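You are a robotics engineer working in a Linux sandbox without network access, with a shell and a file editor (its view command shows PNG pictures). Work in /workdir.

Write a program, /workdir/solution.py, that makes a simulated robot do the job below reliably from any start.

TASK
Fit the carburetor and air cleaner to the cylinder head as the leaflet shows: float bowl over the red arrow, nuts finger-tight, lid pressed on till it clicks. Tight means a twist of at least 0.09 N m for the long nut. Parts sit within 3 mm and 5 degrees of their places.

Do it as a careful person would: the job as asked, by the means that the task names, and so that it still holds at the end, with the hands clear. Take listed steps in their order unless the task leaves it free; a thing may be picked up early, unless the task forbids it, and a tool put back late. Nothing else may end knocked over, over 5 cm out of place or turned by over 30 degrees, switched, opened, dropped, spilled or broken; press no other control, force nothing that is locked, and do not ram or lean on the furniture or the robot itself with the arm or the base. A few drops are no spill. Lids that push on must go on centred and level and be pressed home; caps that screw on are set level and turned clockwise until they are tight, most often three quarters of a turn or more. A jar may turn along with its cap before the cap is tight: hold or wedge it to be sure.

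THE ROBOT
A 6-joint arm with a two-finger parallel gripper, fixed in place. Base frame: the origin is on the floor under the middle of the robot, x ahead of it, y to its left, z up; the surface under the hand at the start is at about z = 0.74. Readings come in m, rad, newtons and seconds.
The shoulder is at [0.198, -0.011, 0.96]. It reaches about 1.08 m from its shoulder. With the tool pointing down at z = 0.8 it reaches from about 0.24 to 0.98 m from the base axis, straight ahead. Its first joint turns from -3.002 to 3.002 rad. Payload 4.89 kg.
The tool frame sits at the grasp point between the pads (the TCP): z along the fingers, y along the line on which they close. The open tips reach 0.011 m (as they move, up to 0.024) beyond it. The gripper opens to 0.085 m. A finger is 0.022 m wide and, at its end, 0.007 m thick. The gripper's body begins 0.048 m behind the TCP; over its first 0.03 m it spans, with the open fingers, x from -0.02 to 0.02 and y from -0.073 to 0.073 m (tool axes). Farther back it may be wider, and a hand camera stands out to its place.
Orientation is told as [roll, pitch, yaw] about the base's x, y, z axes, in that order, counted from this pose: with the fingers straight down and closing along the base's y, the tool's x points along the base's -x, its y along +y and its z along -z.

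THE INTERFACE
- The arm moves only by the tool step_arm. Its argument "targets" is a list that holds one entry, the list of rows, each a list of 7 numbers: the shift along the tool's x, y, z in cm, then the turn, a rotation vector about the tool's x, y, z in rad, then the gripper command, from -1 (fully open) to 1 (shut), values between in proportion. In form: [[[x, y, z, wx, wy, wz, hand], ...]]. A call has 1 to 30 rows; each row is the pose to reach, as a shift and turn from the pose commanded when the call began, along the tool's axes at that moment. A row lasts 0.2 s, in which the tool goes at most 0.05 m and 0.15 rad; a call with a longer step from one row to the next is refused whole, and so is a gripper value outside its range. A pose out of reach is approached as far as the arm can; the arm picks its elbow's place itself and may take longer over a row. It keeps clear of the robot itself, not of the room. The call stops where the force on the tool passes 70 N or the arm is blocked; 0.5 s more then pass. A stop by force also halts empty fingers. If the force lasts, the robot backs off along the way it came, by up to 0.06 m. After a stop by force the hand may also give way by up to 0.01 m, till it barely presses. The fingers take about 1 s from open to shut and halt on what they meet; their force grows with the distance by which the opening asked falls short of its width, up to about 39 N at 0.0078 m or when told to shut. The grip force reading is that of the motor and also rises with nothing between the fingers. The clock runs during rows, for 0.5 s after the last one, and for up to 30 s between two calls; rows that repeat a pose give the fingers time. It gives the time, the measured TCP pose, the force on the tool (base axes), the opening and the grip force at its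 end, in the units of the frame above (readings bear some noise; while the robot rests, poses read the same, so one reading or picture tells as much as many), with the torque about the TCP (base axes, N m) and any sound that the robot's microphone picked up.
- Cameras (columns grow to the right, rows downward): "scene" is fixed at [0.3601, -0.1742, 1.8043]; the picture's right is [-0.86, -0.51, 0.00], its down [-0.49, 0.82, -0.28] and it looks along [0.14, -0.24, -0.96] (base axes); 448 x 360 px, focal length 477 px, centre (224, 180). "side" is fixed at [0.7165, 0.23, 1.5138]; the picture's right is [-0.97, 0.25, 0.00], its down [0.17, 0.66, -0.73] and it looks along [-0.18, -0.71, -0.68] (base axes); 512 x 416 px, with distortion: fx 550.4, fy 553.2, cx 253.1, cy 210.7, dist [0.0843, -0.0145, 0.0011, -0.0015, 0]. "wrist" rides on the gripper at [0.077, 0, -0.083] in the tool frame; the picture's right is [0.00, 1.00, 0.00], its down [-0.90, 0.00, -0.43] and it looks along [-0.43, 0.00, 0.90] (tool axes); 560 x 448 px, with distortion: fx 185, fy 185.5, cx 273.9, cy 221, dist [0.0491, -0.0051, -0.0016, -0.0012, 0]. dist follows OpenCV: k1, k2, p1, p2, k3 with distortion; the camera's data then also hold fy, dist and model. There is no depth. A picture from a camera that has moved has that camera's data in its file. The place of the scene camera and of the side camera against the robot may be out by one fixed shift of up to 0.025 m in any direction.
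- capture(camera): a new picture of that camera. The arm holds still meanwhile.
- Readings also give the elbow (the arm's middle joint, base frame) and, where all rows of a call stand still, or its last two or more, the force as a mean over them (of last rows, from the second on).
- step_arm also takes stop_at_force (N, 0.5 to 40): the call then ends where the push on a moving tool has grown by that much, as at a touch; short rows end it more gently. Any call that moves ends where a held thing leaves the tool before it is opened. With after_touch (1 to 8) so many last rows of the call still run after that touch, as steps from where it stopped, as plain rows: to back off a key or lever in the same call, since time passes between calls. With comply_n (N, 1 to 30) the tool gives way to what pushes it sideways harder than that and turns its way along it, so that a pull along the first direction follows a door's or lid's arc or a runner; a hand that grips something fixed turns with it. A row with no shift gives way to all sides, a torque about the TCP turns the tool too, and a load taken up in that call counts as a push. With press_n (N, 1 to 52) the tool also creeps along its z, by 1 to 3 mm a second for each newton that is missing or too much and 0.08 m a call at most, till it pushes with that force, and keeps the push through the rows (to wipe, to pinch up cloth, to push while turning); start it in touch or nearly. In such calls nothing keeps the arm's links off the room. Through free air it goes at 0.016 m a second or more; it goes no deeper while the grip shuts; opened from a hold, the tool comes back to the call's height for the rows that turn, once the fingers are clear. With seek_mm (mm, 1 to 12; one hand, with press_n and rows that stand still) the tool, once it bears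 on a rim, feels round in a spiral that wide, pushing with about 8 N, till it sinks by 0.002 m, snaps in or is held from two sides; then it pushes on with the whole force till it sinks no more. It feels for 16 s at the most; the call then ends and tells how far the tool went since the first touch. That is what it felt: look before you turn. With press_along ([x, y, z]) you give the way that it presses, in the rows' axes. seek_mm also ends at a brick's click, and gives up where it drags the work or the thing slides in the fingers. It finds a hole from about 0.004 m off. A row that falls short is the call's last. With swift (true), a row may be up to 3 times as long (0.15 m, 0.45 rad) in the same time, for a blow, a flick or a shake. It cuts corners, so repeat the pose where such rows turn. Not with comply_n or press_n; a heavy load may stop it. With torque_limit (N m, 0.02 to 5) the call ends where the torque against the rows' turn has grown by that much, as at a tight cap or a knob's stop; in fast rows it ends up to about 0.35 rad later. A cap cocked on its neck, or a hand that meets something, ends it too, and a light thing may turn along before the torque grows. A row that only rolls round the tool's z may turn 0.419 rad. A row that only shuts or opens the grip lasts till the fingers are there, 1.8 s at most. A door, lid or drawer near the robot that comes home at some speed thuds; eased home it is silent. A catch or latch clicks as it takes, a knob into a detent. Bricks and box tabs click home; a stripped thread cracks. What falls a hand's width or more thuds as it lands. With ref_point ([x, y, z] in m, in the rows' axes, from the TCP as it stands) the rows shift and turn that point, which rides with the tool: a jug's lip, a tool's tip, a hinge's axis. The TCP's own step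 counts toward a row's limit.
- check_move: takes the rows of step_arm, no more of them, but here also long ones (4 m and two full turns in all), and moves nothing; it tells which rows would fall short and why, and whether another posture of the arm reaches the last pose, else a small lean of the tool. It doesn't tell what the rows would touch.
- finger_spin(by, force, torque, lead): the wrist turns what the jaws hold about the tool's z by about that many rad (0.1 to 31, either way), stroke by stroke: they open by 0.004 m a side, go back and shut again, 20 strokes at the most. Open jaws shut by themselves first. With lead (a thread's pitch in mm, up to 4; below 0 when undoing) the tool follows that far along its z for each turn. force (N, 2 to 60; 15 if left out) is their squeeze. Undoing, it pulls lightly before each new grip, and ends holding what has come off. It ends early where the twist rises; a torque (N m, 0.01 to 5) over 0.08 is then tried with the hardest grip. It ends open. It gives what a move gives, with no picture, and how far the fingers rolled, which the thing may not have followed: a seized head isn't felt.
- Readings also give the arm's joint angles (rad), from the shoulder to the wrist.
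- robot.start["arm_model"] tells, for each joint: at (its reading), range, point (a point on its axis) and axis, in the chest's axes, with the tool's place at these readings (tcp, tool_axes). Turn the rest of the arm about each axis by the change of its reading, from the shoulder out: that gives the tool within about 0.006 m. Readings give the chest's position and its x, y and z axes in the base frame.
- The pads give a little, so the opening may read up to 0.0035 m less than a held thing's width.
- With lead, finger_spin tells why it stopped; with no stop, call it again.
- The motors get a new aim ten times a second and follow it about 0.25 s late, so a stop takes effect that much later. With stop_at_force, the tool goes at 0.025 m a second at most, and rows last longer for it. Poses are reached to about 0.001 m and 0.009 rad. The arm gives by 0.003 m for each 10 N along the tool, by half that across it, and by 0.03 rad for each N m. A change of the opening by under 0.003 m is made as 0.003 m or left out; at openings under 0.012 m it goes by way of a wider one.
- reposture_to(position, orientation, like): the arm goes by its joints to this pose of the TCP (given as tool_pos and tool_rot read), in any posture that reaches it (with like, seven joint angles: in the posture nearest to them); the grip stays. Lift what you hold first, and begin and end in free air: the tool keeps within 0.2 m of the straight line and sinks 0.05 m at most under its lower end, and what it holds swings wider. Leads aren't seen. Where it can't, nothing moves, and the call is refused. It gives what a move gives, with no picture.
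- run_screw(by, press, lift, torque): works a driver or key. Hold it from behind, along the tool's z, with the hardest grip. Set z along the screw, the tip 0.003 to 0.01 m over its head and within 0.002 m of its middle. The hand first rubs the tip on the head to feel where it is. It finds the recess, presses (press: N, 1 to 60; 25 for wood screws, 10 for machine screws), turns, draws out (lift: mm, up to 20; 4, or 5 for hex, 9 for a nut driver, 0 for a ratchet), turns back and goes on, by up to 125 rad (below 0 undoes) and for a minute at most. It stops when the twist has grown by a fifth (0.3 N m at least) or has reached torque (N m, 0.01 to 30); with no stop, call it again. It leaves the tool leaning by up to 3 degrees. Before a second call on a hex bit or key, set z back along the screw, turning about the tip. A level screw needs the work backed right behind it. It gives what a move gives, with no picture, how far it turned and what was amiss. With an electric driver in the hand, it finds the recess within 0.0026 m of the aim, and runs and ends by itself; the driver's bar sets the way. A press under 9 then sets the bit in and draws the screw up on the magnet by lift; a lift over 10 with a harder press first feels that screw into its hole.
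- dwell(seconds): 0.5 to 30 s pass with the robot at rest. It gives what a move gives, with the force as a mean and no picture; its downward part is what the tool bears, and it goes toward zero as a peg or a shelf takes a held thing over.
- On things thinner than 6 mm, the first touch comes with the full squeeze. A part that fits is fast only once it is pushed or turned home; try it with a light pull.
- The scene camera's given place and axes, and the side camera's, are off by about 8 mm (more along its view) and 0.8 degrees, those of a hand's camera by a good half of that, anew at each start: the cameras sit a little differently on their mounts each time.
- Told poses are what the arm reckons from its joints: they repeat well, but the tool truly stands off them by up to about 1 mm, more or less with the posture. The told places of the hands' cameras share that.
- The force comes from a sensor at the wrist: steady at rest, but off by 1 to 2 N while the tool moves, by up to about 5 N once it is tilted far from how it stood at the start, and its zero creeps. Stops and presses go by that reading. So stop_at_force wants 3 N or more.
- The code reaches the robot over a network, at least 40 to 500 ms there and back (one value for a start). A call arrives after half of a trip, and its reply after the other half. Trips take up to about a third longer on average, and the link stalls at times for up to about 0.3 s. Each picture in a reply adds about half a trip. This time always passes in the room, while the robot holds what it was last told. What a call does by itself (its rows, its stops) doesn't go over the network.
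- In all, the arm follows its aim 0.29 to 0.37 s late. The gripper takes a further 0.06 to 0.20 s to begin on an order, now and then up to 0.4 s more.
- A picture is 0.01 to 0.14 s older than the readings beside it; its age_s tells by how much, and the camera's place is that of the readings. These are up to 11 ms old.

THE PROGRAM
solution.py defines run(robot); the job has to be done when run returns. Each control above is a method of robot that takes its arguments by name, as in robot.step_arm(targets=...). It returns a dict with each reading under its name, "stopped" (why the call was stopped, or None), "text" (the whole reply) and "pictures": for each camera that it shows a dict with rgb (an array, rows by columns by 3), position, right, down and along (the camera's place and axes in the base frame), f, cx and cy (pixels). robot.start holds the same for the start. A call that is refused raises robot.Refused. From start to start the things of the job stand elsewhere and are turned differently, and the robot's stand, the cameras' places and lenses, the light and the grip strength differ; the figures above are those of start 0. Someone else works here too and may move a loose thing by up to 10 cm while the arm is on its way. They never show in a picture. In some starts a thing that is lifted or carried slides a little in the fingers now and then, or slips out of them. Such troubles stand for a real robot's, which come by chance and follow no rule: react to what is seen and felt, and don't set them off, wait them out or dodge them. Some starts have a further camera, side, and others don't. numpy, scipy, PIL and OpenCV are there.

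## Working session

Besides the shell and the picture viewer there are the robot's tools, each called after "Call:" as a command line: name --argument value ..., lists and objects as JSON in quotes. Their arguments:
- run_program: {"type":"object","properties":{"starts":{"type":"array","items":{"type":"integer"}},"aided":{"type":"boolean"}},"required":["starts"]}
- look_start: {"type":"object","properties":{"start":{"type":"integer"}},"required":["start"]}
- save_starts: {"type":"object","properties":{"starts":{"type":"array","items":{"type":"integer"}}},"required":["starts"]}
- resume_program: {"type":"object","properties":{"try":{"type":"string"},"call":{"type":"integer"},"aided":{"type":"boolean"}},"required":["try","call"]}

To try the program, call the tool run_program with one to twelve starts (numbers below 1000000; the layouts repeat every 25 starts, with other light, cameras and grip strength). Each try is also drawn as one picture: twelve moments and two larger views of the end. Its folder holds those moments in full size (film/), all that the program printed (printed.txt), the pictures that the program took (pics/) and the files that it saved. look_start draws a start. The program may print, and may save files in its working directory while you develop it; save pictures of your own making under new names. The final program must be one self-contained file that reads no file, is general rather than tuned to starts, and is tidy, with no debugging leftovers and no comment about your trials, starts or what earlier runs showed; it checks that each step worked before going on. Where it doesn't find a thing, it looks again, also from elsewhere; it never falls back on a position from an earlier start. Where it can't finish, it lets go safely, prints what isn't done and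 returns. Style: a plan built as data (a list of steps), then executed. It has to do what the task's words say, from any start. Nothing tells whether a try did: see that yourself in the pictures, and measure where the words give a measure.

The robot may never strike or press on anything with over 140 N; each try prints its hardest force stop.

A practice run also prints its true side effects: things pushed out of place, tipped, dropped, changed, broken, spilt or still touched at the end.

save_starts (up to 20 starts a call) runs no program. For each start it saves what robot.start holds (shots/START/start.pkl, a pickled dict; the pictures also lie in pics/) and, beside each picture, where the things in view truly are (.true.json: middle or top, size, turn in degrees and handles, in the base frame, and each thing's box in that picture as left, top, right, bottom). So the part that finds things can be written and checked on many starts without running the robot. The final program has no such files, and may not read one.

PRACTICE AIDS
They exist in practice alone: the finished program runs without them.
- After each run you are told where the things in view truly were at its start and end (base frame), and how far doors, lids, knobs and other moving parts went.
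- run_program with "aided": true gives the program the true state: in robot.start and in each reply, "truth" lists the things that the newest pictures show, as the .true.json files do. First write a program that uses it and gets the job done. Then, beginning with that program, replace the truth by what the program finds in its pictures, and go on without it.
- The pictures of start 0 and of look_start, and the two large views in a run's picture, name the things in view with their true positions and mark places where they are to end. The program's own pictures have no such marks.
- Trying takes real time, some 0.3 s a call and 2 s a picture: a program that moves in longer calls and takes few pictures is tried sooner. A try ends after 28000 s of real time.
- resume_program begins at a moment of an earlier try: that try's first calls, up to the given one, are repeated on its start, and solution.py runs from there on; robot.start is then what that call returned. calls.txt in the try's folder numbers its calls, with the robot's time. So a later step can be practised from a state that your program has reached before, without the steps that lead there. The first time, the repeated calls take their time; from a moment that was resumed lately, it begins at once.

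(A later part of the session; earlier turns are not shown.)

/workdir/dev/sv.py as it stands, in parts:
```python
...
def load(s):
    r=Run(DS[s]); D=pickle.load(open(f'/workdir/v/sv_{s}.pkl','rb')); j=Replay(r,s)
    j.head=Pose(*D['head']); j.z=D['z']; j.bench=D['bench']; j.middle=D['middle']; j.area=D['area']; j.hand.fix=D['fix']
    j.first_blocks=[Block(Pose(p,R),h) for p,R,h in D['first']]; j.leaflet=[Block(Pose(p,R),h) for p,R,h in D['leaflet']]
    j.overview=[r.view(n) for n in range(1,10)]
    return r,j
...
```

View /workdir/runs/064_start505/film.png

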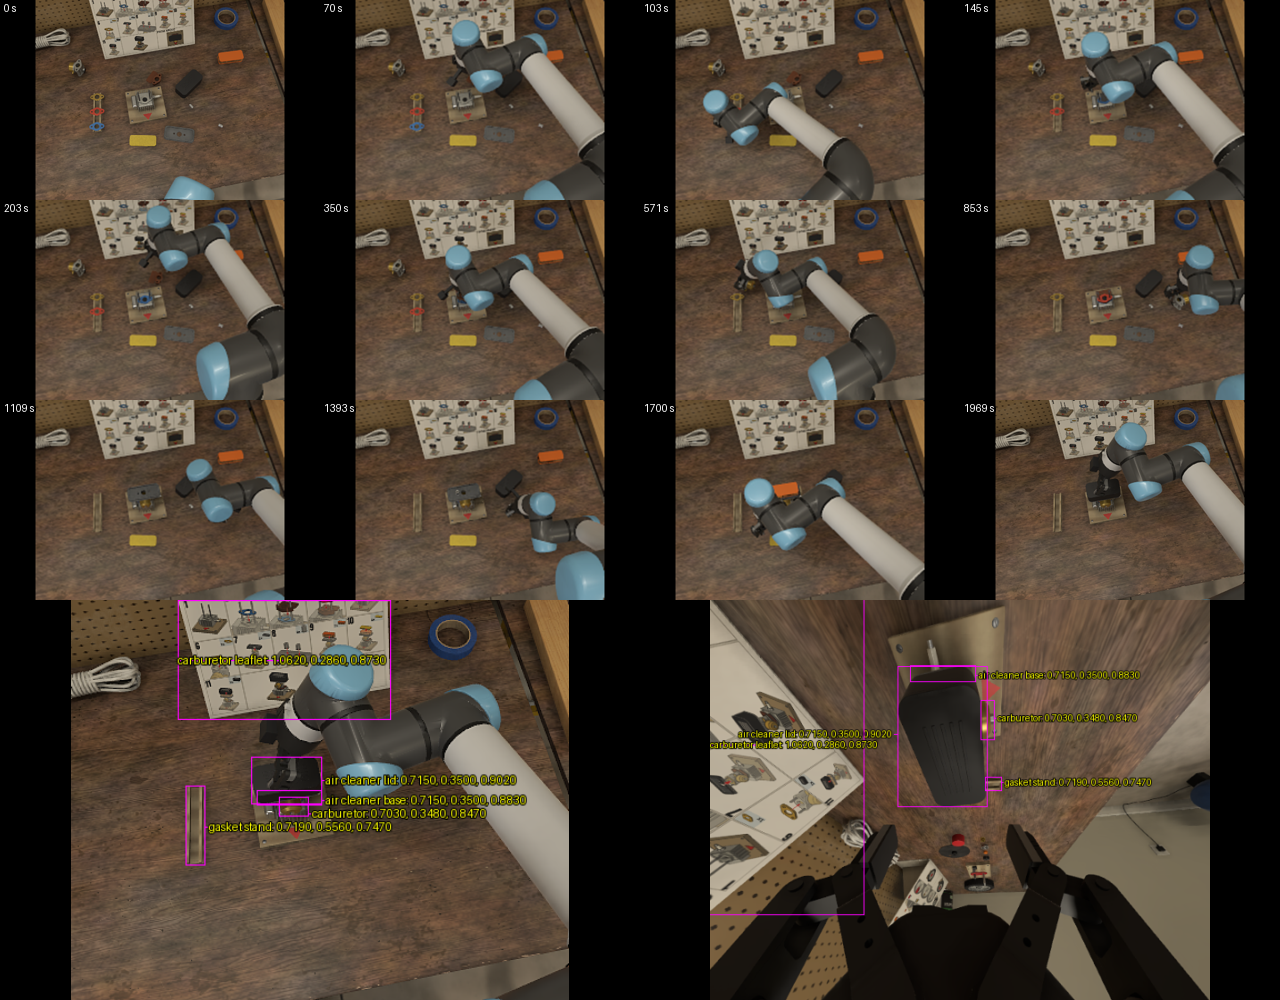

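View /workdir/runs/064_start508/film.png

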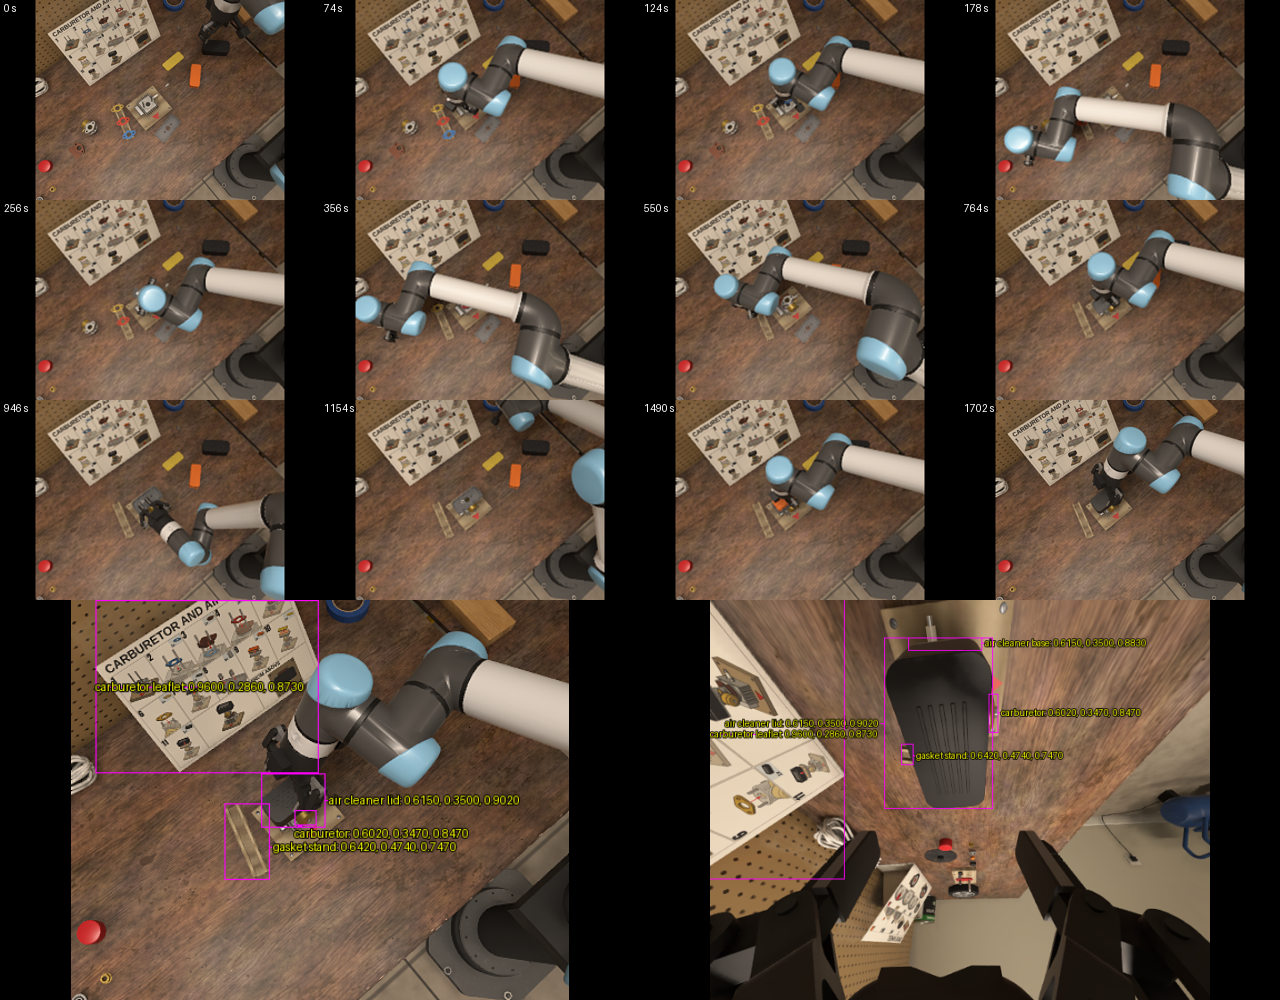

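Call:
run_program --starts '[512,513,514,515,516,517,518,519,520,521,522,523]' --aided false

```text
start 512: the program ran to its end; ended at 1527 s after 647 calls; force stops 0; side effects: none; picture: runs/065_start512/film.png
truly, at the start (base frame, m): port gasket middle [0.742, -0.188, 0.755], turned -116.0 degrees; insulator block middle [0.852, -0.099, 0.747], turned -125.0 degrees; carburetor gasket middle [0.8, -0.217, 0.755], turned -116.0 degrees; carburetor middle [0.93, -0.33, 0.766], turned -7.0 degrees; spacer plate middle [0.858, -0.246, 0.756], turned -116.0 degrees; air cleaner base middle [0.715, -0.404, 0.746], turned 1.0 degrees; pleated filter middle [0.251, -0.549, 0.754], turned -5.0 degrees; foam pad middle [0.399, -0.545, 0.744], turned 135.0 degrees; long nut middle [0.355, -0.639, 0.747], turned 58.0 degrees; long nut middle [0.377, -0.702, 0.747], turned -148.0 degrees; air cleaner lid middle [0.501, -0.426, 0.761], turned 75.0 degrees
truly, at the end (base frame, m): port gasket middle [0.647, -0.294, 0.805], turned -135.0 degrees; insulator block middle [0.656, -0.302, 0.812], turned -135.0 degrees; carburetor gasket middle [0.647, -0.293, 0.82], turned -135.0 degrees; carburetor middle [0.636, -0.287, 0.847], turned -135.0 degrees; spacer plate middle [0.647, -0.294, 0.875], turned -135.0 degrees; air cleaner base middle [0.647, -0.294, 0.883], turned 45.0 degrees; pleated filter middle [0.647, -0.293, 0.895], turned 45.0 degrees; foam pad middle [0.646, -0.294, 0.913], turned -135.0 degrees; long nut middle [0.632, -0.309, 0.89], turned 94.0 degrees; long nut middle [0.662, -0.278, 0.89], turned 79.0 degrees; air cleaner lid middle [0.647, -0.294, 0.902], turned -135.0 degrees; gasket stand middle [0.8, -0.217,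 0.747], turned -116.0 degrees; carburetor leaflet middle [0.791, -0.627, 0.873], turned -139.0 degrees
port gasket: fitted
insulator block: fitted
carburetor gasket: fitted
carburetor: fitted
spacer plate: fitted
air cleaner base: fitted
long nut: it is no longer where it was seen
long nut: fitted
long nut: fitted
pleated filter: fitted
foam pad: it slipped in the fingers
foam pad: fitted
air cleaner lid: fitted

start 513: the program ran to its end; ended at 1716 s after 612 calls; force stops 0; side effects: none; picture: runs/065_start513/film.png
truly, at the start (base frame, m): port gasket middle [0.773, -0.223, 0.755], turned -136.0 degrees; insulator block middle [0.713, -0.376, 0.747], turned 110.0 degrees; carburetor gasket middle [0.818, -0.27, 0.755], turned -136.0 degrees; carburetor middle [0.744, -0.04, 0.766], turned 18.0 degrees; spacer plate middle [0.864, -0.316, 0.756], turned -136.0 degrees; air cleaner base middle [0.523, -0.469, 0.746], turned 88.0 degrees; pleated filter middle [0.638, -0.546, 0.754], turned -103.0 degrees; foam pad middle [0.394, -0.296, 0.744], turned -142.0 degrees; long nut middle [0.431, -0.541, 0.747], turned -161.0 degrees; long nut middle [0.335, -0.426, 0.747], turned 75.0 degrees; air cleaner lid middle [0.501, -0.629, 0.761], turned 125.0 degrees
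truly, at the end (base frame, m): port gasket middle [0.647, -0.293, 0.805], turned -135.0 degrees; insulator block middle [0.655, -0.303, 0.812], turned -135.0 degrees; carburetor gasket middle [0.648, -0.294, 0.82], turned -135.0 degrees; carburetor middle [0.636, -0.287, 0.847], turned -135.0 degrees; spacer plate middle [0.648, -0.294, 0.875], turned -135.0 degrees; air cleaner base middle [0.648, -0.294, 0.883], turned -135.0 degrees; pleated filter middle [0.648, -0.294, 0.895], turned 45.0 degrees; foam pad middle [0.647, -0.294, 0.913], turned 45.0 degrees; long nut middle [0.662, -0.278, 0.89], turned 80.0 degrees; long nut middle [0.632, -0.309, 0.89], turned 94.0 degrees; air cleaner lid middle [0.648, -0.294, 0.902], turned -135.0 degrees; gasket stand middle [0.818, -0.269, 0.747], turned -136.0 degrees; carburetor leaflet middle [0.837, -0.581, 0.873], turned -137.0 degrees
port gasket: fitted
insulator block: fitted
carburetor gasket: fitted
carburetor: fitted
spacer plate: fitted
air cleaner base: it slipped in the fingers
air cleaner base: fitted
long nut: fitted
long nut: it is no longer where it was seen
long nut: fitted
pleated filter: fitted
foam pad: fitted
air cleaner lid: fitted

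start 514: the program ran to its end; ended at 1428 s after 562 calls; force stops 0; side effects: none; picture: runs/065_start514/film.png
truly, at the start (base frame, m): port gasket middle [0.771, 0.479, 0.755], turned -114.0 degrees; insulator block middle [0.587, 0.471, 0.747], turned -44.0 degrees; carburetor gasket middle [0.83, 0.452, 0.755], turned -114.0 degrees; carburetor middle [0.844, 0.237, 0.766], turned -50.0 degrees; spacer plate middle [0.889, 0.426, 0.756], turned -114.0 degrees; air cleaner base middle [0.595, 0.19, 0.746], turned -82.0 degrees; pleated filter middle [0.84, -0.159, 0.754], turned 172.0 degrees; foam pad middle [0.799, 0.065, 0.744], turned 156.0 degrees; long nut middle [0.784, -0.037, 0.747], turned -106.0 degrees; long nut middle [0.654, 0.068, 0.747], turned -157.0 degrees; air cleaner lid middle [0.593, -0.087, 0.761], turned -175.0 degrees
truly, at the end (base frame, m): port gasket middle [0.715, 0.3, 0.805], turned -90.0 degrees; insulator block middle [0.727, 0.3, 0.812], turned -90.0 degrees; carburetor gasket middle [0.716, 0.299, 0.82], turned -90.0 degrees; carburetor middle [0.703, 0.297, 0.847], turned -92.0 degrees; spacer plate middle [0.715, 0.3, 0.875], turned 88.0 degrees; air cleaner base middle [0.715, 0.299, 0.883], turned 90.0 degrees; pleated filter middle [0.715, 0.299, 0.895], turned -90.0 degrees; foam pad middle [0.715, 0.299, 0.913], turned -90.0 degrees; long nut middle [0.715, 0.278, 0.89], turned 167.0 degrees; long nut middle [0.715, 0.321, 0.89], turned 166.0 degrees; air cleaner lid middle [0.715, 0.299, 0.902], turned -90.0 degrees; gasket stand middle [0.83, 0.453, 0.747], turned -114.0 degrees; carburetor leaflet middle [1.062, 0.212, 0.873], turned -91.0 degrees
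port gasket: fitted
insulator block: fitted
carburetor gasket: fitted
carburetor: fitted
spacer plate: fitted
air cleaner base: fitted
long nut: fitted
long nut: fitted
pleated filter: fitted
foam pad: fitted
air cleaner lid: fitted

start 515: the program ran to its end; ended at 1805 s after 654 calls; force stops 0; side effects: none; picture: runs/065_start515/film.png
truly, at the start (base frame, m): port gasket middle [0.701, -0.355, 0.755], turned -153.0 degrees; insulator block middle [0.577, -0.29, 0.747], turned -17.0 degrees; carburetor gasket middle [0.73, -0.412, 0.755], turned -153.0 degrees; carburetor middle [0.518, -0.647, 0.766], turned 30.0 degrees; spacer plate middle [0.759, -0.47, 0.756], turned -153.0 degrees; air cleaner base middle [0.328, -0.644, 0.746], turned 12.0 degrees; pleated filter middle [0.415, -0.328, 0.754], turned -167.0 degrees; foam pad middle [0.505, -0.886, 0.744], turned 97.0 degrees; long nut middle [0.481, -0.573, 0.747], turned 134.0 degrees; long nut middle [0.357, -0.773, 0.747], turned -164.0 degrees; air cleaner lid middle [0.216, -0.823, 0.761], turned -65.0 degrees
truly, at the end (base frame, m): port gasket middle [0.541, -0.47, 0.805], turned -135.0 degrees; insulator block middle [0.55, -0.478, 0.812], turned -135.0 degrees; carburetor gasket middle [0.54, -0.47, 0.82], turned -135.0 degrees; carburetor middle [0.53, -0.464, 0.847], turned -135.0 degrees; spacer plate middle [0.541, -0.47, 0.875], turned -135.0 degrees; air cleaner base middle [0.541, -0.47, 0.883], turned -134.0 degrees; pleated filter middle [0.541, -0.47, 0.895], turned 46.0 degrees; foam pad middle [0.541, -0.47, 0.913], turned -135.0 degrees; long nut middle [0.526, -0.485, 0.89], turned 94.0 degrees; long nut middle [0.556, -0.455, 0.89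], turned 74.0 degrees; air cleaner lid middle [0.541, -0.47, 0.902], turned -134.0 degrees; gasket stand middle [0.73, -0.412, 0.747], turned -153.0 degrees; carburetor leaflet middle [0.748, -0.695, 0.873], turned -139.0 degrees
port gasket: fitted
insulator block: fitted
carburetor gasket: fitted
carburetor: fitted
spacer plate: fitted
air cleaner base: it slipped in the fingers
air cleaner base: fitted
long nut: fitted
long nut: fitted
pleated filter: fitted
foam pad: fitted
air cleaner lid: fitted

start 516: the program ran to its end; ended at 1829 s after 830 calls; force stops 0; side effects: none; picture: runs/065_start516/film.png
truly, at the start (base frame, m): port gasket middle [0.604, 0.558, 0.755], turned -82.0 degrees; insulator block middle [0.468, 0.536, 0.747], turned -24.0 degrees; carburetor gasket middle [0.669, 0.566, 0.755], turned -82.0 degrees; carburetor middle [0.5, 0.695, 0.766], turned 37.0 degrees; spacer plate middle [0.733, 0.575, 0.756], turned -82.0 degrees; air cleaner base middle [0.52, 0.25, 0.746], turned 131.0 degrees; pleated filter middle [0.746, 0.324, 0.754], turned -60.0 degrees; foam pad middle [0.579, -0.081, 0.744], turned 47.0 degrees; long nut middle [0.549, 0.115, 0.747], turned -48.0 degrees; long nut middle [0.669, 0.278, 0.747], turned 44.0 degrees; air cleaner lid middle [0.729, 0.03, 0.761], turned 4.0 degrees
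truly, at the end (base frame, m): port gasket middle [0.566, 0.401, 0.805], turned -89.0 degrees; insulator block middle [0.577, 0.4, 0.812], turned -90.0 degrees; carburetor gasket middle [0.565, 0.401, 0.82], turned -90.0 degrees; carburetor middle [0.552, 0.398, 0.847], turned -90.0 degrees; spacer plate middle [0.566, 0.4, 0.875], turned -90.0 degrees; air cleaner base middle [0.565, 0.4, 0.883], turned -90.0 degrees; pleated filter middle [0.565, 0.401, 0.895], turned 90.0 degrees; foam pad middle [0.565, 0.401, 0.913], turned 90.0 degrees; long nut middle [0.565, 0.421, 0.89], turned 138.0 degrees; long nut middle [0.565, 0.378, 0.89], turned 151.0 degrees; air cleaner lid middle [0.565, 0.4, 0.902], turned 90.0 degrees; gasket stand middle [0.668, 0.566, 0.747], turned -82.0 degrees; carburetor leaflet middle [0.909, 0.32, 0.873], turned -90.0 degrees
port gasket: fitted
insulator block: fitted
carburetor gasket: fitted
carburetor: fitted
spacer plate: fitted
air cleaner base: fitted
long nut: fitted
long nut: fitted
pleated filter: fitted
foam pad: it slipped in the fingers
foam pad: it slipped in the fingers
foam pad: fitted
air cleaner lid: fitted

start 517: the program ran to its end; ended at 1440 s after 601 calls; force stops 0; side effects: none; picture: runs/065_start517/film.png
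truly, at the start (base frame, m): port gasket middle [0.819, -0.284, 0.755], turned -161.0 degrees; insulator block middle [0.763, -0.536, 0.747], turned 26.0 degrees; carburetor gasket middle [0.84, -0.346, 0.755], turned -161.0 degrees; carburetor middle [0.635, -0.36, 0.766], turned 149.0 degrees; spacer plate middle [0.861, -0.407, 0.756], turned -161.0 degrees; air cleaner base middle [0.409, -0.592, 0.746], turned -39.0 degrees; pleated filter middle [0.267, -0.646, 0.754], turned 178.0 degrees; foam pad middle [0.612, -0.592, 0.744], turned -23.0 degrees; long nut middle [0.855, -0.575, 0.747], turned 131.0 degrees; long nut middle [0.597, -0.742, 0.747], turned -22.0 degrees; air cleaner lid middle [0.547, -0.908, 0.761], turned -126.0 degrees
truly, at the end (base frame, m): port gasket middle [0.683, -0.471, 0.805], turned -135.0 degrees; insulator block middle [0.692, -0.479, 0.812], turned -135.0 degrees; carburetor gasket middle [0.683, -0.47, 0.82], turned -136.0 degrees; carburetor middle [0.671, -0.464, 0.847], turned -135.0 degrees; spacer plate middle [0.683, -0.47, 0.875], turned -136.0 degrees; air cleaner base middle [0.682, -0.471, 0.883], turned -136.0 degrees; pleated filter middle [0.682, -0.471, 0.895], turned 44.0 degrees; foam pad middle [0.682, -0.47, 0.913], turned 45.0 degrees; long nut middle [0.667, -0.485, 0.89], turned -142.0 degrees; long nut middle [0.698, -0.455, 0.89], turned -75.0 degrees; air cleaner lid middle [0.682, -0.471, 0.902], turned -136.0 degrees; gasket stand middle [0.84, -0.345, 0.747], turned -161.0 degrees; carburetor leaflet middle [0.869, -0.77, 0.873], turned -135.0 degrees
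port gasket: fitted
insulator block: fitted
carburetor gasket: fitted
carburetor: fitted
spacer plate: fitted
air cleaner base: fitted
long nut: it slipped in the fingers
long nut: fitted
long nut: fitted
pleated filter: fitted
foam pad: fitted
air cleaner lid: fitted

start 518: the program ran to its end; ended at 1361 s after 551 calls; force stops 0; side effects: none; picture: runs/065_start518/film.png
truly, at the start (base frame, m): port gasket middle [0.726, 0.296, 0.755], turned -59.0 degrees; insulator block middle [0.582, 0.239, 0.747], turned 170.0 degrees; carburetor gasket middle [0.781, 0.33, 0.755], turned -59.0 degrees; carburetor middle [0.828, 0.12, 0.766], turned -157.0 degrees; spacer plate middle [0.837, 0.364, 0.756], turned -59.0 degrees; air cleaner base middle [0.768, 0.013, 0.746], turned -9.0 degrees; pleated filter middle [0.529, -0.252, 0.754], turned 154.0 degrees; foam pad middle [0.546, -0.11, 0.744], turned 68.0 degrees; long nut middle [0.531, -0.018, 0.747], turned -163.0 degrees; long nut middle [0.636, -0.116, 0.747], turned 172.0 degrees; air cleaner lid middle [0.89, -0.237, 0.761], turned -52.0 degrees; gasket stand middle [0.781, 0.33, 0.747], turned -59.0 degrees
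truly, at the end (base frame, m): port gasket middle [0.715, 0.15, 0.805], turned -88.0 degrees; insulator block middle [0.728, 0.15, 0.812], turned -90.0 degrees; carburetor gasket middle [0.716, 0.15, 0.82], turned -89.0 degrees; carburetor middle [0.703, 0.146, 0.847], turned -90.0 degrees; spacer plate middle [0.715, 0.15, 0.875], turned -89.0 degrees; air cleaner base middle [0.716, 0.15, 0.883], turned 90.0 degrees; pleated filter middle [0.716, 0.151, 0.895], turned -90.0 degrees; foam pad middle [0.715, 0.15, 0.913], turned -90.0 degrees; long nut middle [0.715, 0.171, 0.89], turned 131.0 degrees; long nut middle [0.715, 0.128, 0.89], turned 139.0 degrees; air cleaner lid middle [0.716, 0.15, 0.902], turned 90.0 degrees; gasket stand middle [0.781, 0.33, 0.747], turned -59.0 degrees; carburetor leaflet middle [1.059, 0.07, 0.873], turned -90.0 degrees
port gasket: fitted
insulator block: fitted
carburetor gasket: fitted
carburetor: fitted
spacer plate: fitted
air cleaner base: fitted
long nut: fitted
long nut: fitted
pleated filter: fitted
foam pad: fitted
air cleaner lid: fitted

start 519: the program ran to its end; ended at 1692 s after 881 calls; force stops 0; side effects: none; picture: runs/065_start519/film.png
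truly, at the start (base frame, m): port gasket middle [0.859, -0.223, 0.755], turned -133.0 degrees; insulator block middle [0.894, -0.035, 0.747], turned -15.0 degrees; carburetor gasket middle [0.906, -0.268, 0.755], turned -133.0 degrees; carburetor middle [0.826, -0.341, 0.766], turned -102.0 degrees; spacer plate middle [0.953, -0.312, 0.756], turned -133.0 degrees; air cleaner base middle [0.572, -0.53, 0.746], turned -50.0 degrees; pleated filter middle [0.672, -0.6, 0.754], turned -146.0 degrees; foam pad middle [0.787, -0.484, 0.744], turned 11.0 degrees; long nut middle [0.394, -0.269, 0.747], turned -166.0 degrees; long nut middle [0.652, -0.521, 0.747], turned -131.0 degrees; air cleaner lid middle [0.532, -0.689, 0.761], turned -81.0 degrees
truly, at the end (base frame, m): port gasket middle [0.718, -0.293, 0.805], turned -135.0 degrees; insulator block middle [0.727, -0.302, 0.812], turned -135.0 degrees; carburetor gasket middle [0.717, -0.293, 0.82], turned 45.0 degrees; carburetor middle [0.707, -0.287, 0.847], turned -135.0 degrees; spacer plate middle [0.718, -0.294, 0.875], turned 45.0 degrees; air cleaner base middle [0.718, -0.293, 0.883], turned 45.0 degrees; pleated filter middle [0.718, -0.293, 0.895], turned -135.0 degrees; foam pad middle [0.718, -0.294, 0.913], turned 45.0 degrees; long nut middle [0.733, -0.278, 0.89], turned 108.0 degrees; long nut middle [0.703, -0.309, 0.89], turned 121.0 degrees; air cleaner lid middle [0.718, -0.293, 0.902], turned 45.0 degrees; gasket stand middle [0.906, -0.268, 0.747], turned -133.0 degrees; carburetor leaflet middle [0.904, -0.593, 0.873], turned -135.0 degrees
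port gasket: fitted
insulator block: fitted
carburetor gasket: fitted
carburetor: fitted
spacer plate: fitted
air cleaner base: fitted
long nut: fitted
long nut: fitted
pleated filter: fitted
foam pad: fitted
air cleaner lid: fitted

start 520: the program ran to its end; ended at 1390 s after 571 calls; force stops 0; side effects: none; picture: runs/065_start520/film.png
truly, at the start (base frame, m): port gasket middle [0.724, -0.268, 0.755], turned -113.0 degrees; insulator block middle [0.942, -0.276, 0.747], turned 127.0 degrees; carburetor gasket middle [0.783, -0.294, 0.755], turned -113.0 degrees; carburetor middle [1.004, -0.36, 0.766], turned 109.0 degrees; spacer plate middle [0.843, -0.32, 0.756], turned -113.0 degrees; air cleaner base middle [0.489, -0.389, 0.746], turned 21.0 degrees; pleated filter middle [0.418, -0.826, 0.754], turned 8.0 degrees; foam pad middle [0.302, -0.61, 0.744], turned -127.0 degrees; long nut middle [0.33, -0.516, 0.747], turned -147.0 degrees; long nut middle [0.566, -0.773, 0.747], turned -86.0 degrees; air cleaner lid middle [0.538, -0.625, 0.761], turned 60.0 degrees
truly, at the end (base frame, m): port gasket middle [0.648, -0.436, 0.805], turned -136.0 degrees; insulator block middle [0.656, -0.443, 0.812], turned -134.0 degrees; carburetor gasket middle [0.647, -0.435, 0.82], turned -135.0 degrees; carburetor middle [0.636, -0.429, 0.847], turned -135.0 degrees; spacer plate middle [0.647, -0.435, 0.875], turned -135.0 degrees; air cleaner base middle [0.647, -0.435, 0.883], turned -135.0 degrees; pleated filter middle [0.647, -0.436, 0.895], turned -135.0 degrees; foam pad middle [0.646, -0.435, 0.913], turned -135.0 degrees; long nut middle [0.662, -0.42, 0.89], turned 93.0 degrees; long nut middle [0.632, -0.45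, 0.89], turned 127.0 degrees; air cleaner lid middle [0.647, -0.435, 0.902], turned 45.0 degrees; gasket stand middle [0.783, -0.294, 0.747], turned -113.0 degrees; carburetor leaflet middle [0.861, -0.659, 0.873], turned -138.0 degrees
port gasket: fitted
insulator block: fitted
carburetor gasket: fitted
carburetor: fitted
spacer plate: fitted
air cleaner base: fitted
long nut: fitted
long nut: fitted
pleated filter: fitted
foam pad: fitted
air cleaner lid: fitted

start 521: the program ran to its end; ended at 1429 s after 530 calls; force stops 0; side effects: none; picture: runs/065_start521/film.png
truly, at the start (base frame, m): port gasket middle [0.59, -0.051, 0.755], turned -78.0 degrees; insulator block middle [0.372, -0.173, 0.747], turned -65.0 degrees; carburetor gasket middle [0.653, -0.038, 0.755], turned -78.0 degrees; carburetor middle [0.504, 0.158, 0.766], turned 136.0 degrees; spacer plate middle [0.717, -0.025, 0.756], turned -78.0 degrees; air cleaner base middle [0.411, -0.467, 0.746], turned 142.0 degrees; pleated filter middle [0.705, -0.538, 0.754], turned -170.0 degrees; foam pad middle [0.693, -0.423, 0.744], turned 172.0 degrees; long nut middle [0.535, -0.387, 0.747], turned -64.0 degrees; long nut middle [0.721, -0.613, 0.747], turned 115.0 degrees; air cleaner lid middle [0.689, -0.194, 0.761], turned -71.0 degrees; gasket stand middle [0.653, -0.038, 0.747], turned -78.0 degrees
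truly, at the end (base frame, m): port gasket middle [0.565, -0.2, 0.805], turned -89.0 degrees; insulator block middle [0.577, -0.201, 0.812], turned -90.0 degrees; carburetor gasket middle [0.564, -0.2, 0.82], turned -90.0 degrees; carburetor middle [0.552, -0.203, 0.847], turned -90.0 degrees; spacer plate middle [0.565, -0.2, 0.875], turned -90.0 degrees; air cleaner base middle [0.565, -0.2, 0.883], turned 90.0 degrees; pleated filter middle [0.565, -0.2, 0.895], turned 89.0 degrees; foam pad middle [0.565, -0.2, 0.913], turned 90.0 degrees; long nut middle [0.565, -0.179, 0.89], turned -162.0 degrees; long nut middle [0.565, -0.222, 0.89], turned 157.0 degrees; air cleaner lid middle [0.565, -0.2, 0.902], turned -91.0 degrees; gasket stand middle [0.653, -0.038, 0.747], turned -78.0 degrees; carburetor leaflet middle [0.907, -0.285, 0.873], turned -92.0 degrees
port gasket: fitted
insulator block: fitted
carburetor gasket: fitted
carburetor: fitted
spacer plate: fitted
air cleaner base: fitted
long nut: fitted
long nut: fitted
pleated filter: fitted
foam pad: fitted
air cleaner lid: fitted

start 522: the program ran to its end; ended at 1818 s after 789 calls; force stops 0; side effects: none; picture: runs/065_start522/film.png
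truly, at the start (base frame, m): port gasket middle [0.591, -0.175, 0.755], turned -98.0 degrees; insulator block middle [0.667, -0.009, 0.747], turned 58.0 degrees; carburetor gasket middle [0.656, -0.185, 0.755], turned -98.0 degrees; carburetor middle [0.863, -0.161, 0.766], turned 49.0 degrees; spacer plate middle [0.72, -0.194, 0.756], turned -98.0 degrees; air cleaner base middle [0.176, -0.555, 0.746], turned 9.0 degrees; pleated filter middle [0.36, -0.746, 0.754], turned -127.0 degrees; foam pad middle [0.499, -0.394, 0.744], turned 137.0 degrees; long nut middle [0.412, -0.434, 0.747], turned -107.0 degrees; long nut middle [0.46, -0.477, 0.747], turned -27.0 degrees; air cleaner lid middle [0.551, -0.589, 0.761], turned -132.0 degrees
truly, at the end (base frame, m): port gasket middle [0.612, -0.328, 0.805], turned -135.0 degrees; insulator block middle [0.621, -0.338, 0.812], turned -135.0 degrees; carburetor gasket middle [0.612, -0.329, 0.82], turned -136.0 degrees; carburetor middle [0.601, -0.322, 0.847], turned -135.0 degrees; spacer plate middle [0.612, -0.329, 0.875], turned -135.0 degrees; air cleaner base middle [0.611, -0.33, 0.883], turned -135.0 degrees; pleated filter middle [0.612, -0.329, 0.895], turned 45.0 degrees; foam pad middle [0.611, -0.328, 0.913], turned 46.0 degrees; long nut middle [0.627, -0.314, 0.89], turned -176.0 degrees; long nut middle [0.596, -0.344, 0.89], turned 93.0 degrees; air cleaner lid middle [0.611, -0.33, 0.902], turned 45.0 degrees; gasket stand middle [0.655, -0.184, 0.747], turned -98.0 degrees; carburetor leaflet middle [0.828, -0.578, 0.873], turned -131.0 degrees
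port gasket: fitted
insulator block: fitted
carburetor gasket: fitted
carburetor: fitted
spacer plate: fitted
air cleaner base: fitted
long nut: fitted
long nut: fitted
pleated filter: fitted
foam pad: it slipped in the fingers
foam pad: it slipped in the fingers
foam pad: it slipped in the fingers
foam pad: fitted
air cleaner lid: fitted

start 523: the program ran to its end; ended at 1887 s after 713 calls; force stops 0; side effects: none; picture: runs/065_start523/film.png
truly, at the start (base frame, m): port gasket middle [0.75, -0.255, 0.755], turned -106.0 degrees; insulator block middle [1.002, -0.176, 0.747], turned 71.0 degrees; carburetor gasket middle [0.812, -0.273, 0.755], turned -106.0 degrees; carburetor middle [0.715, -0.126, 0.766], turned 7.0 degrees; spacer plate middle [0.875, -0.29, 0.756], turned -106.0 degrees; air cleaner base middle [0.577, -0.497, 0.746], turned -27.0 degrees; pleated filter middle [0.332, -0.671, 0.754], turned -41.0 degrees; foam pad middle [0.762, -0.449, 0.744], turned -32.0 degrees; long nut middle [0.437, -0.358, 0.747], turned -22.0 degrees; long nut middle [0.316, -0.511, 0.747], turned 31.0 degrees; air cleaner lid middle [0.499, -0.811, 0.761], turned -170.0 degrees
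truly, at the end (base frame, m): port gasket middle [0.648, -0.364, 0.805], turned -136.0 degrees; insulator block middle [0.655, -0.373, 0.812], turned -136.0 degrees; carburetor gasket middle [0.647, -0.364, 0.82], turned -134.0 degrees; carburetor middle [0.637, -0.357, 0.847], turned -135.0 degrees; spacer plate middle [0.647, -0.364, 0.875], turned -135.0 degrees; air cleaner base middle [0.647, -0.365, 0.883], turned 45.0 degrees; pleated filter middle [0.647, -0.365, 0.895], turned 46.0 degrees; foam pad middle [0.647, -0.364, 0.913], turned 45.0 degrees; long nut middle [0.662, -0.349, 0.89], turned 79.0 degrees; long nut middle [0.632, -0.379, 0.89], turned 110.0 degrees; air cleaner lid middle [0.647, -0.365, 0.902], turned 45.0 degrees; gasket stand middle [0.812, -0.272, 0.747], turned -106.0 degrees; carburetor leaflet middle [0.858, -0.639, 0.873], turned -137.0 degrees
port gasket: fitted
insulator block: it slipped in the fingers
insulator block: it slipped in the fingers
insulator block: fitted
carburetor gasket: fitted
carburetor: fitted
spacer plate: fitted
air cleaner base: fitted
long nut: fitted
long nut: fitted
pleated filter: fitted
foam pad: fitted
air cleaner lid: fitted
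```

View /workdir/runs/065_start522/film.png

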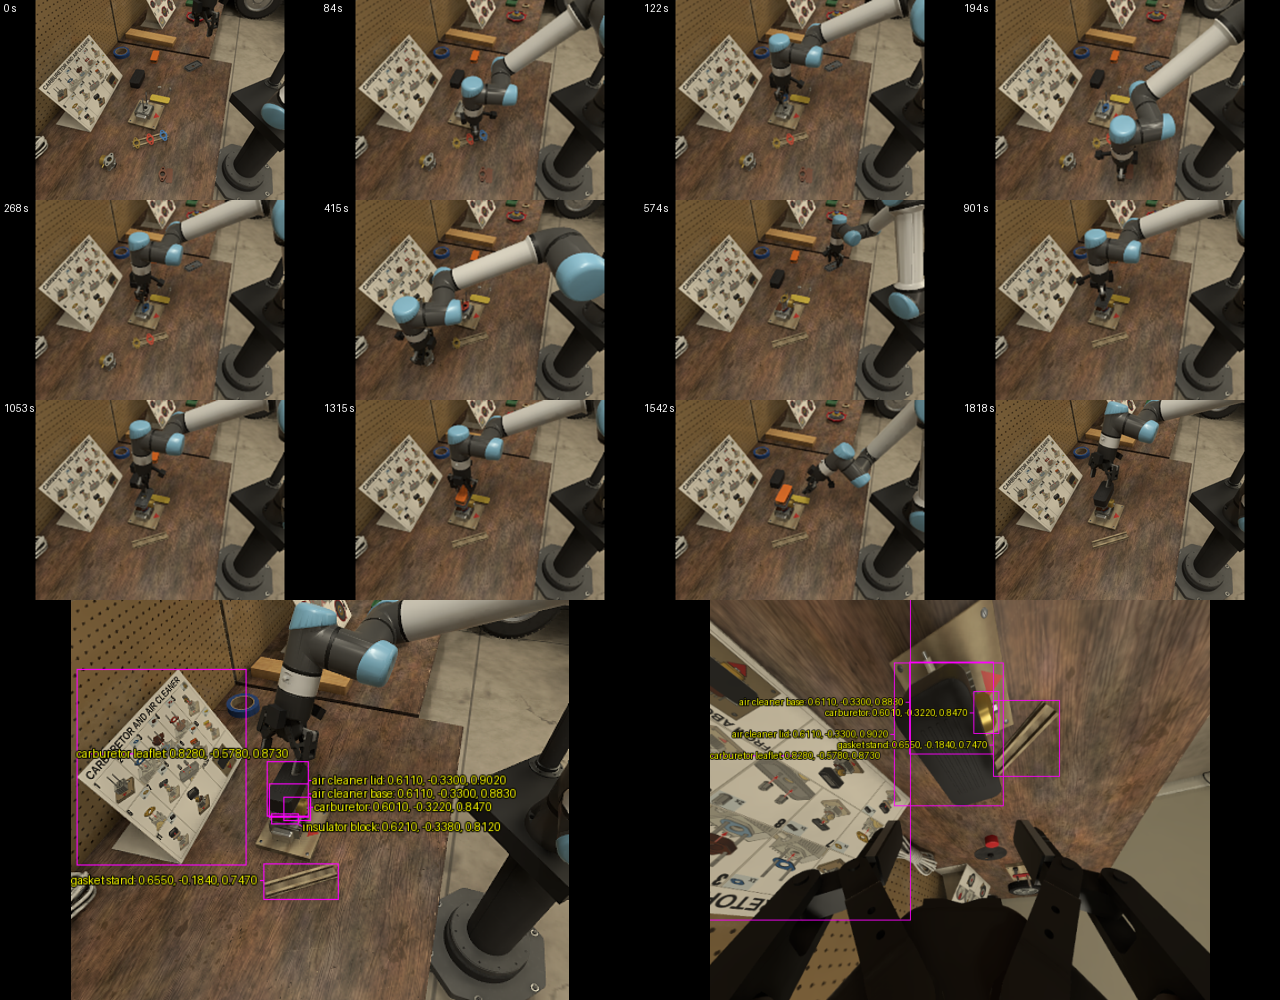

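```bash
cd /workdir && cp solution.py v/solution_24of24.py; ls runs/065_start522 runs/065_start522/pics | tail -90 | grep png | tr '\n' ' '; cat dev/rv.py | head -60; cat dev/log.sh; grep -c . runs/0*/dbg.txt | tail -3; echo; for f in runs/05[89]*/dbg.txt runs/06*/dbg.txt; do grep -H "recover" $f; done | awk '{print $1,$4,$5,$6}' | sed 's/dbg.txt:.*s / /' | sort | uniq -c | head -70
```

```text
652_wrist.png 654_wrist.png 665_wrist.png 667_wrist.png 669_wrist.png 672_wrist.png 676_wrist.png 680_wrist.png 685_wrist.png 691_wrist.png 694_wrist.png 704_wrist.png 706_wrist.png 708_wrist.png 711_wrist.png 715_wrist.png 719_wrist.png 725_wrist.png 730_wrist.png 735_wrist.png 744_wrist.png 748_wrist.png 750_wrist.png 753_wrist.png 758_wrist.png 762_wrist.png 767_wrist.png 772_wrist.png 777_wrist.png 779_wrist.png 784_wrist.png 793_wrist.png 798_wrist.png 800_wrist.png 803_wrist.png 807_wrist.png 812_wrist.png 815_wrist.png 817_wrist.png 822_wrist.png 833_wrist.png 837_wrist.png 839_wrist.png 849_wrist.png 851_wrist.png # helpers to look at a debug run
exec(open('/workdir/dev/lib.py').read())
class Run:
    def __init__(s,d):
        if not os.path.isdir(str(d)): d=glob.glob(f'/workdir/runs/{int(d):03d}_*')[0]
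        s.d=d; s.D=pickle.load(open(d+'/dbg.pkl','rb')); s.files=sorted(glob.glob(d+'/pics/*_wrist.png'),key=lambda f:int(os.path.basename(f).split('_')[0]))
        s.files=s.files[len(s.files)-len(s.D['pics']):]
        s.fix,s.z,s.bench=s.D['fix'],s.D['z'],s.D['bench']; s.head=s.D['head'] and Pose(*s.D['head'])
    def view(s,n):
        p,R,o=s.D['pics'][n-1][:3]; pic=loadpic(s.files[n-1])
        if s.d.split('/')[-1]<'019':
            p0,R0=s.D['pics'][28][:2]; t=View(pic).told@(Pose(p0,R0).inverse()@View(loadpic(s.files[28])).told).inverse(); p,R=t.p,t.R
        return View(pic,s.fix,Pose(p,R),o)
def crop(v,centre,half=60,scale=4,things=()):
    c=v.project(np.array(centre)); x0,y0=int(c[0])-half,int(c[1])-half
    im=cv2.warpAffine(v.rgb,np.float32([[scale,0,-x0*scale+(scale-1)/2],[0,scale,-y0*scale+(scale-1)/2]]),(int(2*half*scale),)*2,flags=cv2.INTER_CUBIC)
    for m,pose,col in things:
        pts=m.edges.seen_from(pose.inverse()(v.camera.p))[0]
        for u in v.project(pose(pts)):
            cv2.circle(im,(int((u[0]-x0+.5)*scale),int((u[1]-y0+.5)*scale)),1,col,-1)
    return im
def P(p,rv): return Pose(np.array(p)*MM,turn(rv))
class FakeRobot:
    def __init__(s,start): s.start=start
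class Replay:
    """runs Job.survey on the stored pictures of a run"""
    def __new__(c,r,start=0):
        j=Job(FakeRobot(pickle.load(open(f'/workdir/shots/{start%25}/start.pkl','rb')))); n=[0]
        def look():
            n[0]+=1; v=r.view(n[0]); v.correct(j.hand.fix); j.hand.pose=v.tool; return v
        j.hand.look=look; j.travel=lambda *a,**k:None; j.n=n
        return j
#!/bin/bash
# short digest of a run: dev/log.sh 024_start0
for d in "$@"; do echo "== $d"; grep -v "creep free\|there (\|reply:   [0-9]\|   grip\|^.*spot .* [123]  (.*\] 0\.[5-9]" /workdir/runs/$d/dbg.txt | awk '
/   hold/ { if (match($0,/hold \(([-0-9.]+) ([-0-9.]+)\) ([-0-9.]+) share ([0-9.]+)/,m)) { if (m[1]*m[1]+m[2]*m[2]<0.5 && m[3]*m[3]<0.0004 && m[4]>0.55 && !/TWIST/) next } }
/  SEATED|let go|choose \(True, 0\.[0-9]*, [0-9.]*, .lean., 0\.[0-5]|rose to the torque/ { next }
{ print }' | cut -c1-165; done
runs/063_start432/dbg.txt:184
runs/063_start436/dbg.txt:213
runs/063_start442/dbg.txt:241

     14 runs/058_start401/ air cleaner lid
      1 runs/058_start403/ long nut held
      1 runs/058_start405/ foam pad held
      1 runs/058_start406/ long nut (823.8
      1 runs/058_start407/ foam pad held
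      1 runs/058_start408/ spacer plate (702.3
      1 runs/061_start406/ long nut (824.0
      1 runs/061_start411/ long nut (698.1
      3 runs/061_start411/ long nut held
      1 runs/061_start414/ air cleaner base
      1 runs/061_start414/ carburetor held (850.9
      2 runs/061_start415/ foam pad held
      2 runs/061_start416/ foam pad held
      1 runs/061_start418/ air cleaner lid
      1 runs/063_start420/ long nut (566.2
      1 runs/063_start421/ long nut held
      1 runs/063_start421/ spacer plate held
      2 runs/063_start423/ air cleaner lid
      1 runs/063_start431/ air cleaner base
      1 runs/063_start431/ air cleaner lid
      1 runs/063_start431/ insulator block held
      1 runs/063_start436/ air cleaner lid
      1 runs/063_start442/ long nut (849.0
      1 runs/063_start442/ long nut (864.9
      1 runs/063_start442/ long nut (872.3
      2 runs/063_start442/ long nut held
```

```bash
cd /workdir && cat > dev/sheet.py <<'E'
import sys,glob,os,json,cv2,numpy as np
d,a,b=sys.argv[1],int(sys.argv[2]),int(sys.argv[3])
fs=sorted([(int(os.path.basename(f).split('_')[0]),f) for f in glob.glob(f'/workdir/runs/{d}/pics/*_wrist.png')])
ims=[]
for n,f in fs:
    if a<=n<=b:
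        im=cv2.resize(cv2.imread(f),(224,179),interpolation=cv2.INTER_AREA)
        j=json.load(open(f[:-4]+'.json')) if os.path.exists(f[:-4]+'.json') else {}
        p=j.get('position',[0,0,0])
        cv2.putText(im,f"{n} z{p[2]:.3f}",(2,12),0,.45,(0,255,255),1); ims.append(im)
while len(ims)%7: ims.append(ims[0]*0)
cv2.imwrite('/workdir/v/a.png',np.vstack([np.hstack(ims[i:i+7]) for i in range(0,len(ims),7)]))
E
python3 dev/sheet.py 065_start522 640 800; sed -n 585,720p runs/065_start522/calls.txt | awk '{printf "%s:%s:%s ",$1,$2,substr($4,1,1)}'
```

```text
585:1345.6:s 586:1345.8:c 587:1348.6:s 588:1354.0:s 589:1356.5:s 590:1358.4:s 591:1358.6:c 592:1362.0:s 593:1363.2:s 594:1364.5:s 595:1365.7:s 596:1365.8:c 597:1368.8:s 598:1369.0:c 599:1371.2:s 600:1373.3:s 601:1374.9:s 602:1377.1:s 603:1379.3:s 604:1382.0:s 605:1383.9:s 606:1385.6:s 607:1390.2:s 608:1390.3:c 609:1395.6:s 610:1395.7:c 611:1399.4:s 612:1399.5:c 613:1411.8:s 614:1413.6:s 615:1413.8:c 616:1415.9:s 617:1420.0:s 618:1422.1:s 619:1422.2:c 620:1424.3:s 621:1428.5:s 622:1430.5:s 623:1430.6:c 624:1444.2:s 625:1449.6:s 626:1452.0:s 627:1454.0:s 628:1454.1:c 629:1457.6:s 630:1458.8:s 631:1460.1:s 632:1461.3:s 633:1461.5:c 634:1465.3:s 635:1467.5:s 636:1467.7:c 637:1468.8:s 638:1471.0:s 639:1473.2:s 640:1475.5:s 641:1478.1:s 642:1480.1:s 643:1482.1:s 644:1486.7:s 645:1488.3:s 646:1488.4:c 647:1493.7:s 648:1493.8:c 649:1497.5:s 650:1497.6:c 651:1510.1:s 652:1512.1:s 653:1512.2:c 654:1514.3:s 655:1518.5:s 656:1520.5:s 657:1520.6:c 658:1522.7:s 659:1526.9:s 660:1528.9:s 661:1529.0:c 662:1542.1:s 663:1547.5:s 664:1549.9:s 665:1551.9:s 666:1552.0:c 667:1555.5:s 668:1556.7:s 669:1557.9:s 670:1559.1:s 671:1559.2:c 672:1562.5:s 673:1564.8:s 674:1567.1:s 675:1569.0:s 676:1569.1:c 677:1570.6:s 678:1572.8:s 679:1575.0:s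 680:1577.2:s 681:1580.0:s 682:1582.0:s 683:1583.6:s 684:1588.2:s 685:1588.3:c 686:1590.1:s 687:1595.3:s 688:1596.9:s 689:1597.0:c 690:1601.1:s 691:1601.2:c 692:1614.0:s 693:1616.0:s 694:1616.1:c 695:1618.2:s 696:1622.4:s 697:1624.4:s 698:1624.5:c 699:1626.6:s 700:1630.8:s 701:1632.8:s 702:1633.0:c 703:1647.2:s 704:1652.6:s 705:1655.0:s 706:1657.0:s 707:1657.2:c 708:1660.7:s 709:1661.9:s 710:1663.1:s 711:1664.5:s 712:1664.6:c 713:1667.1:s 714:1669.4:s 715:1671.8:s 716:1673.4:s 717:1673.5:c 718:1675.8:s 719:1675.9:c 720:1679.3:s 
```

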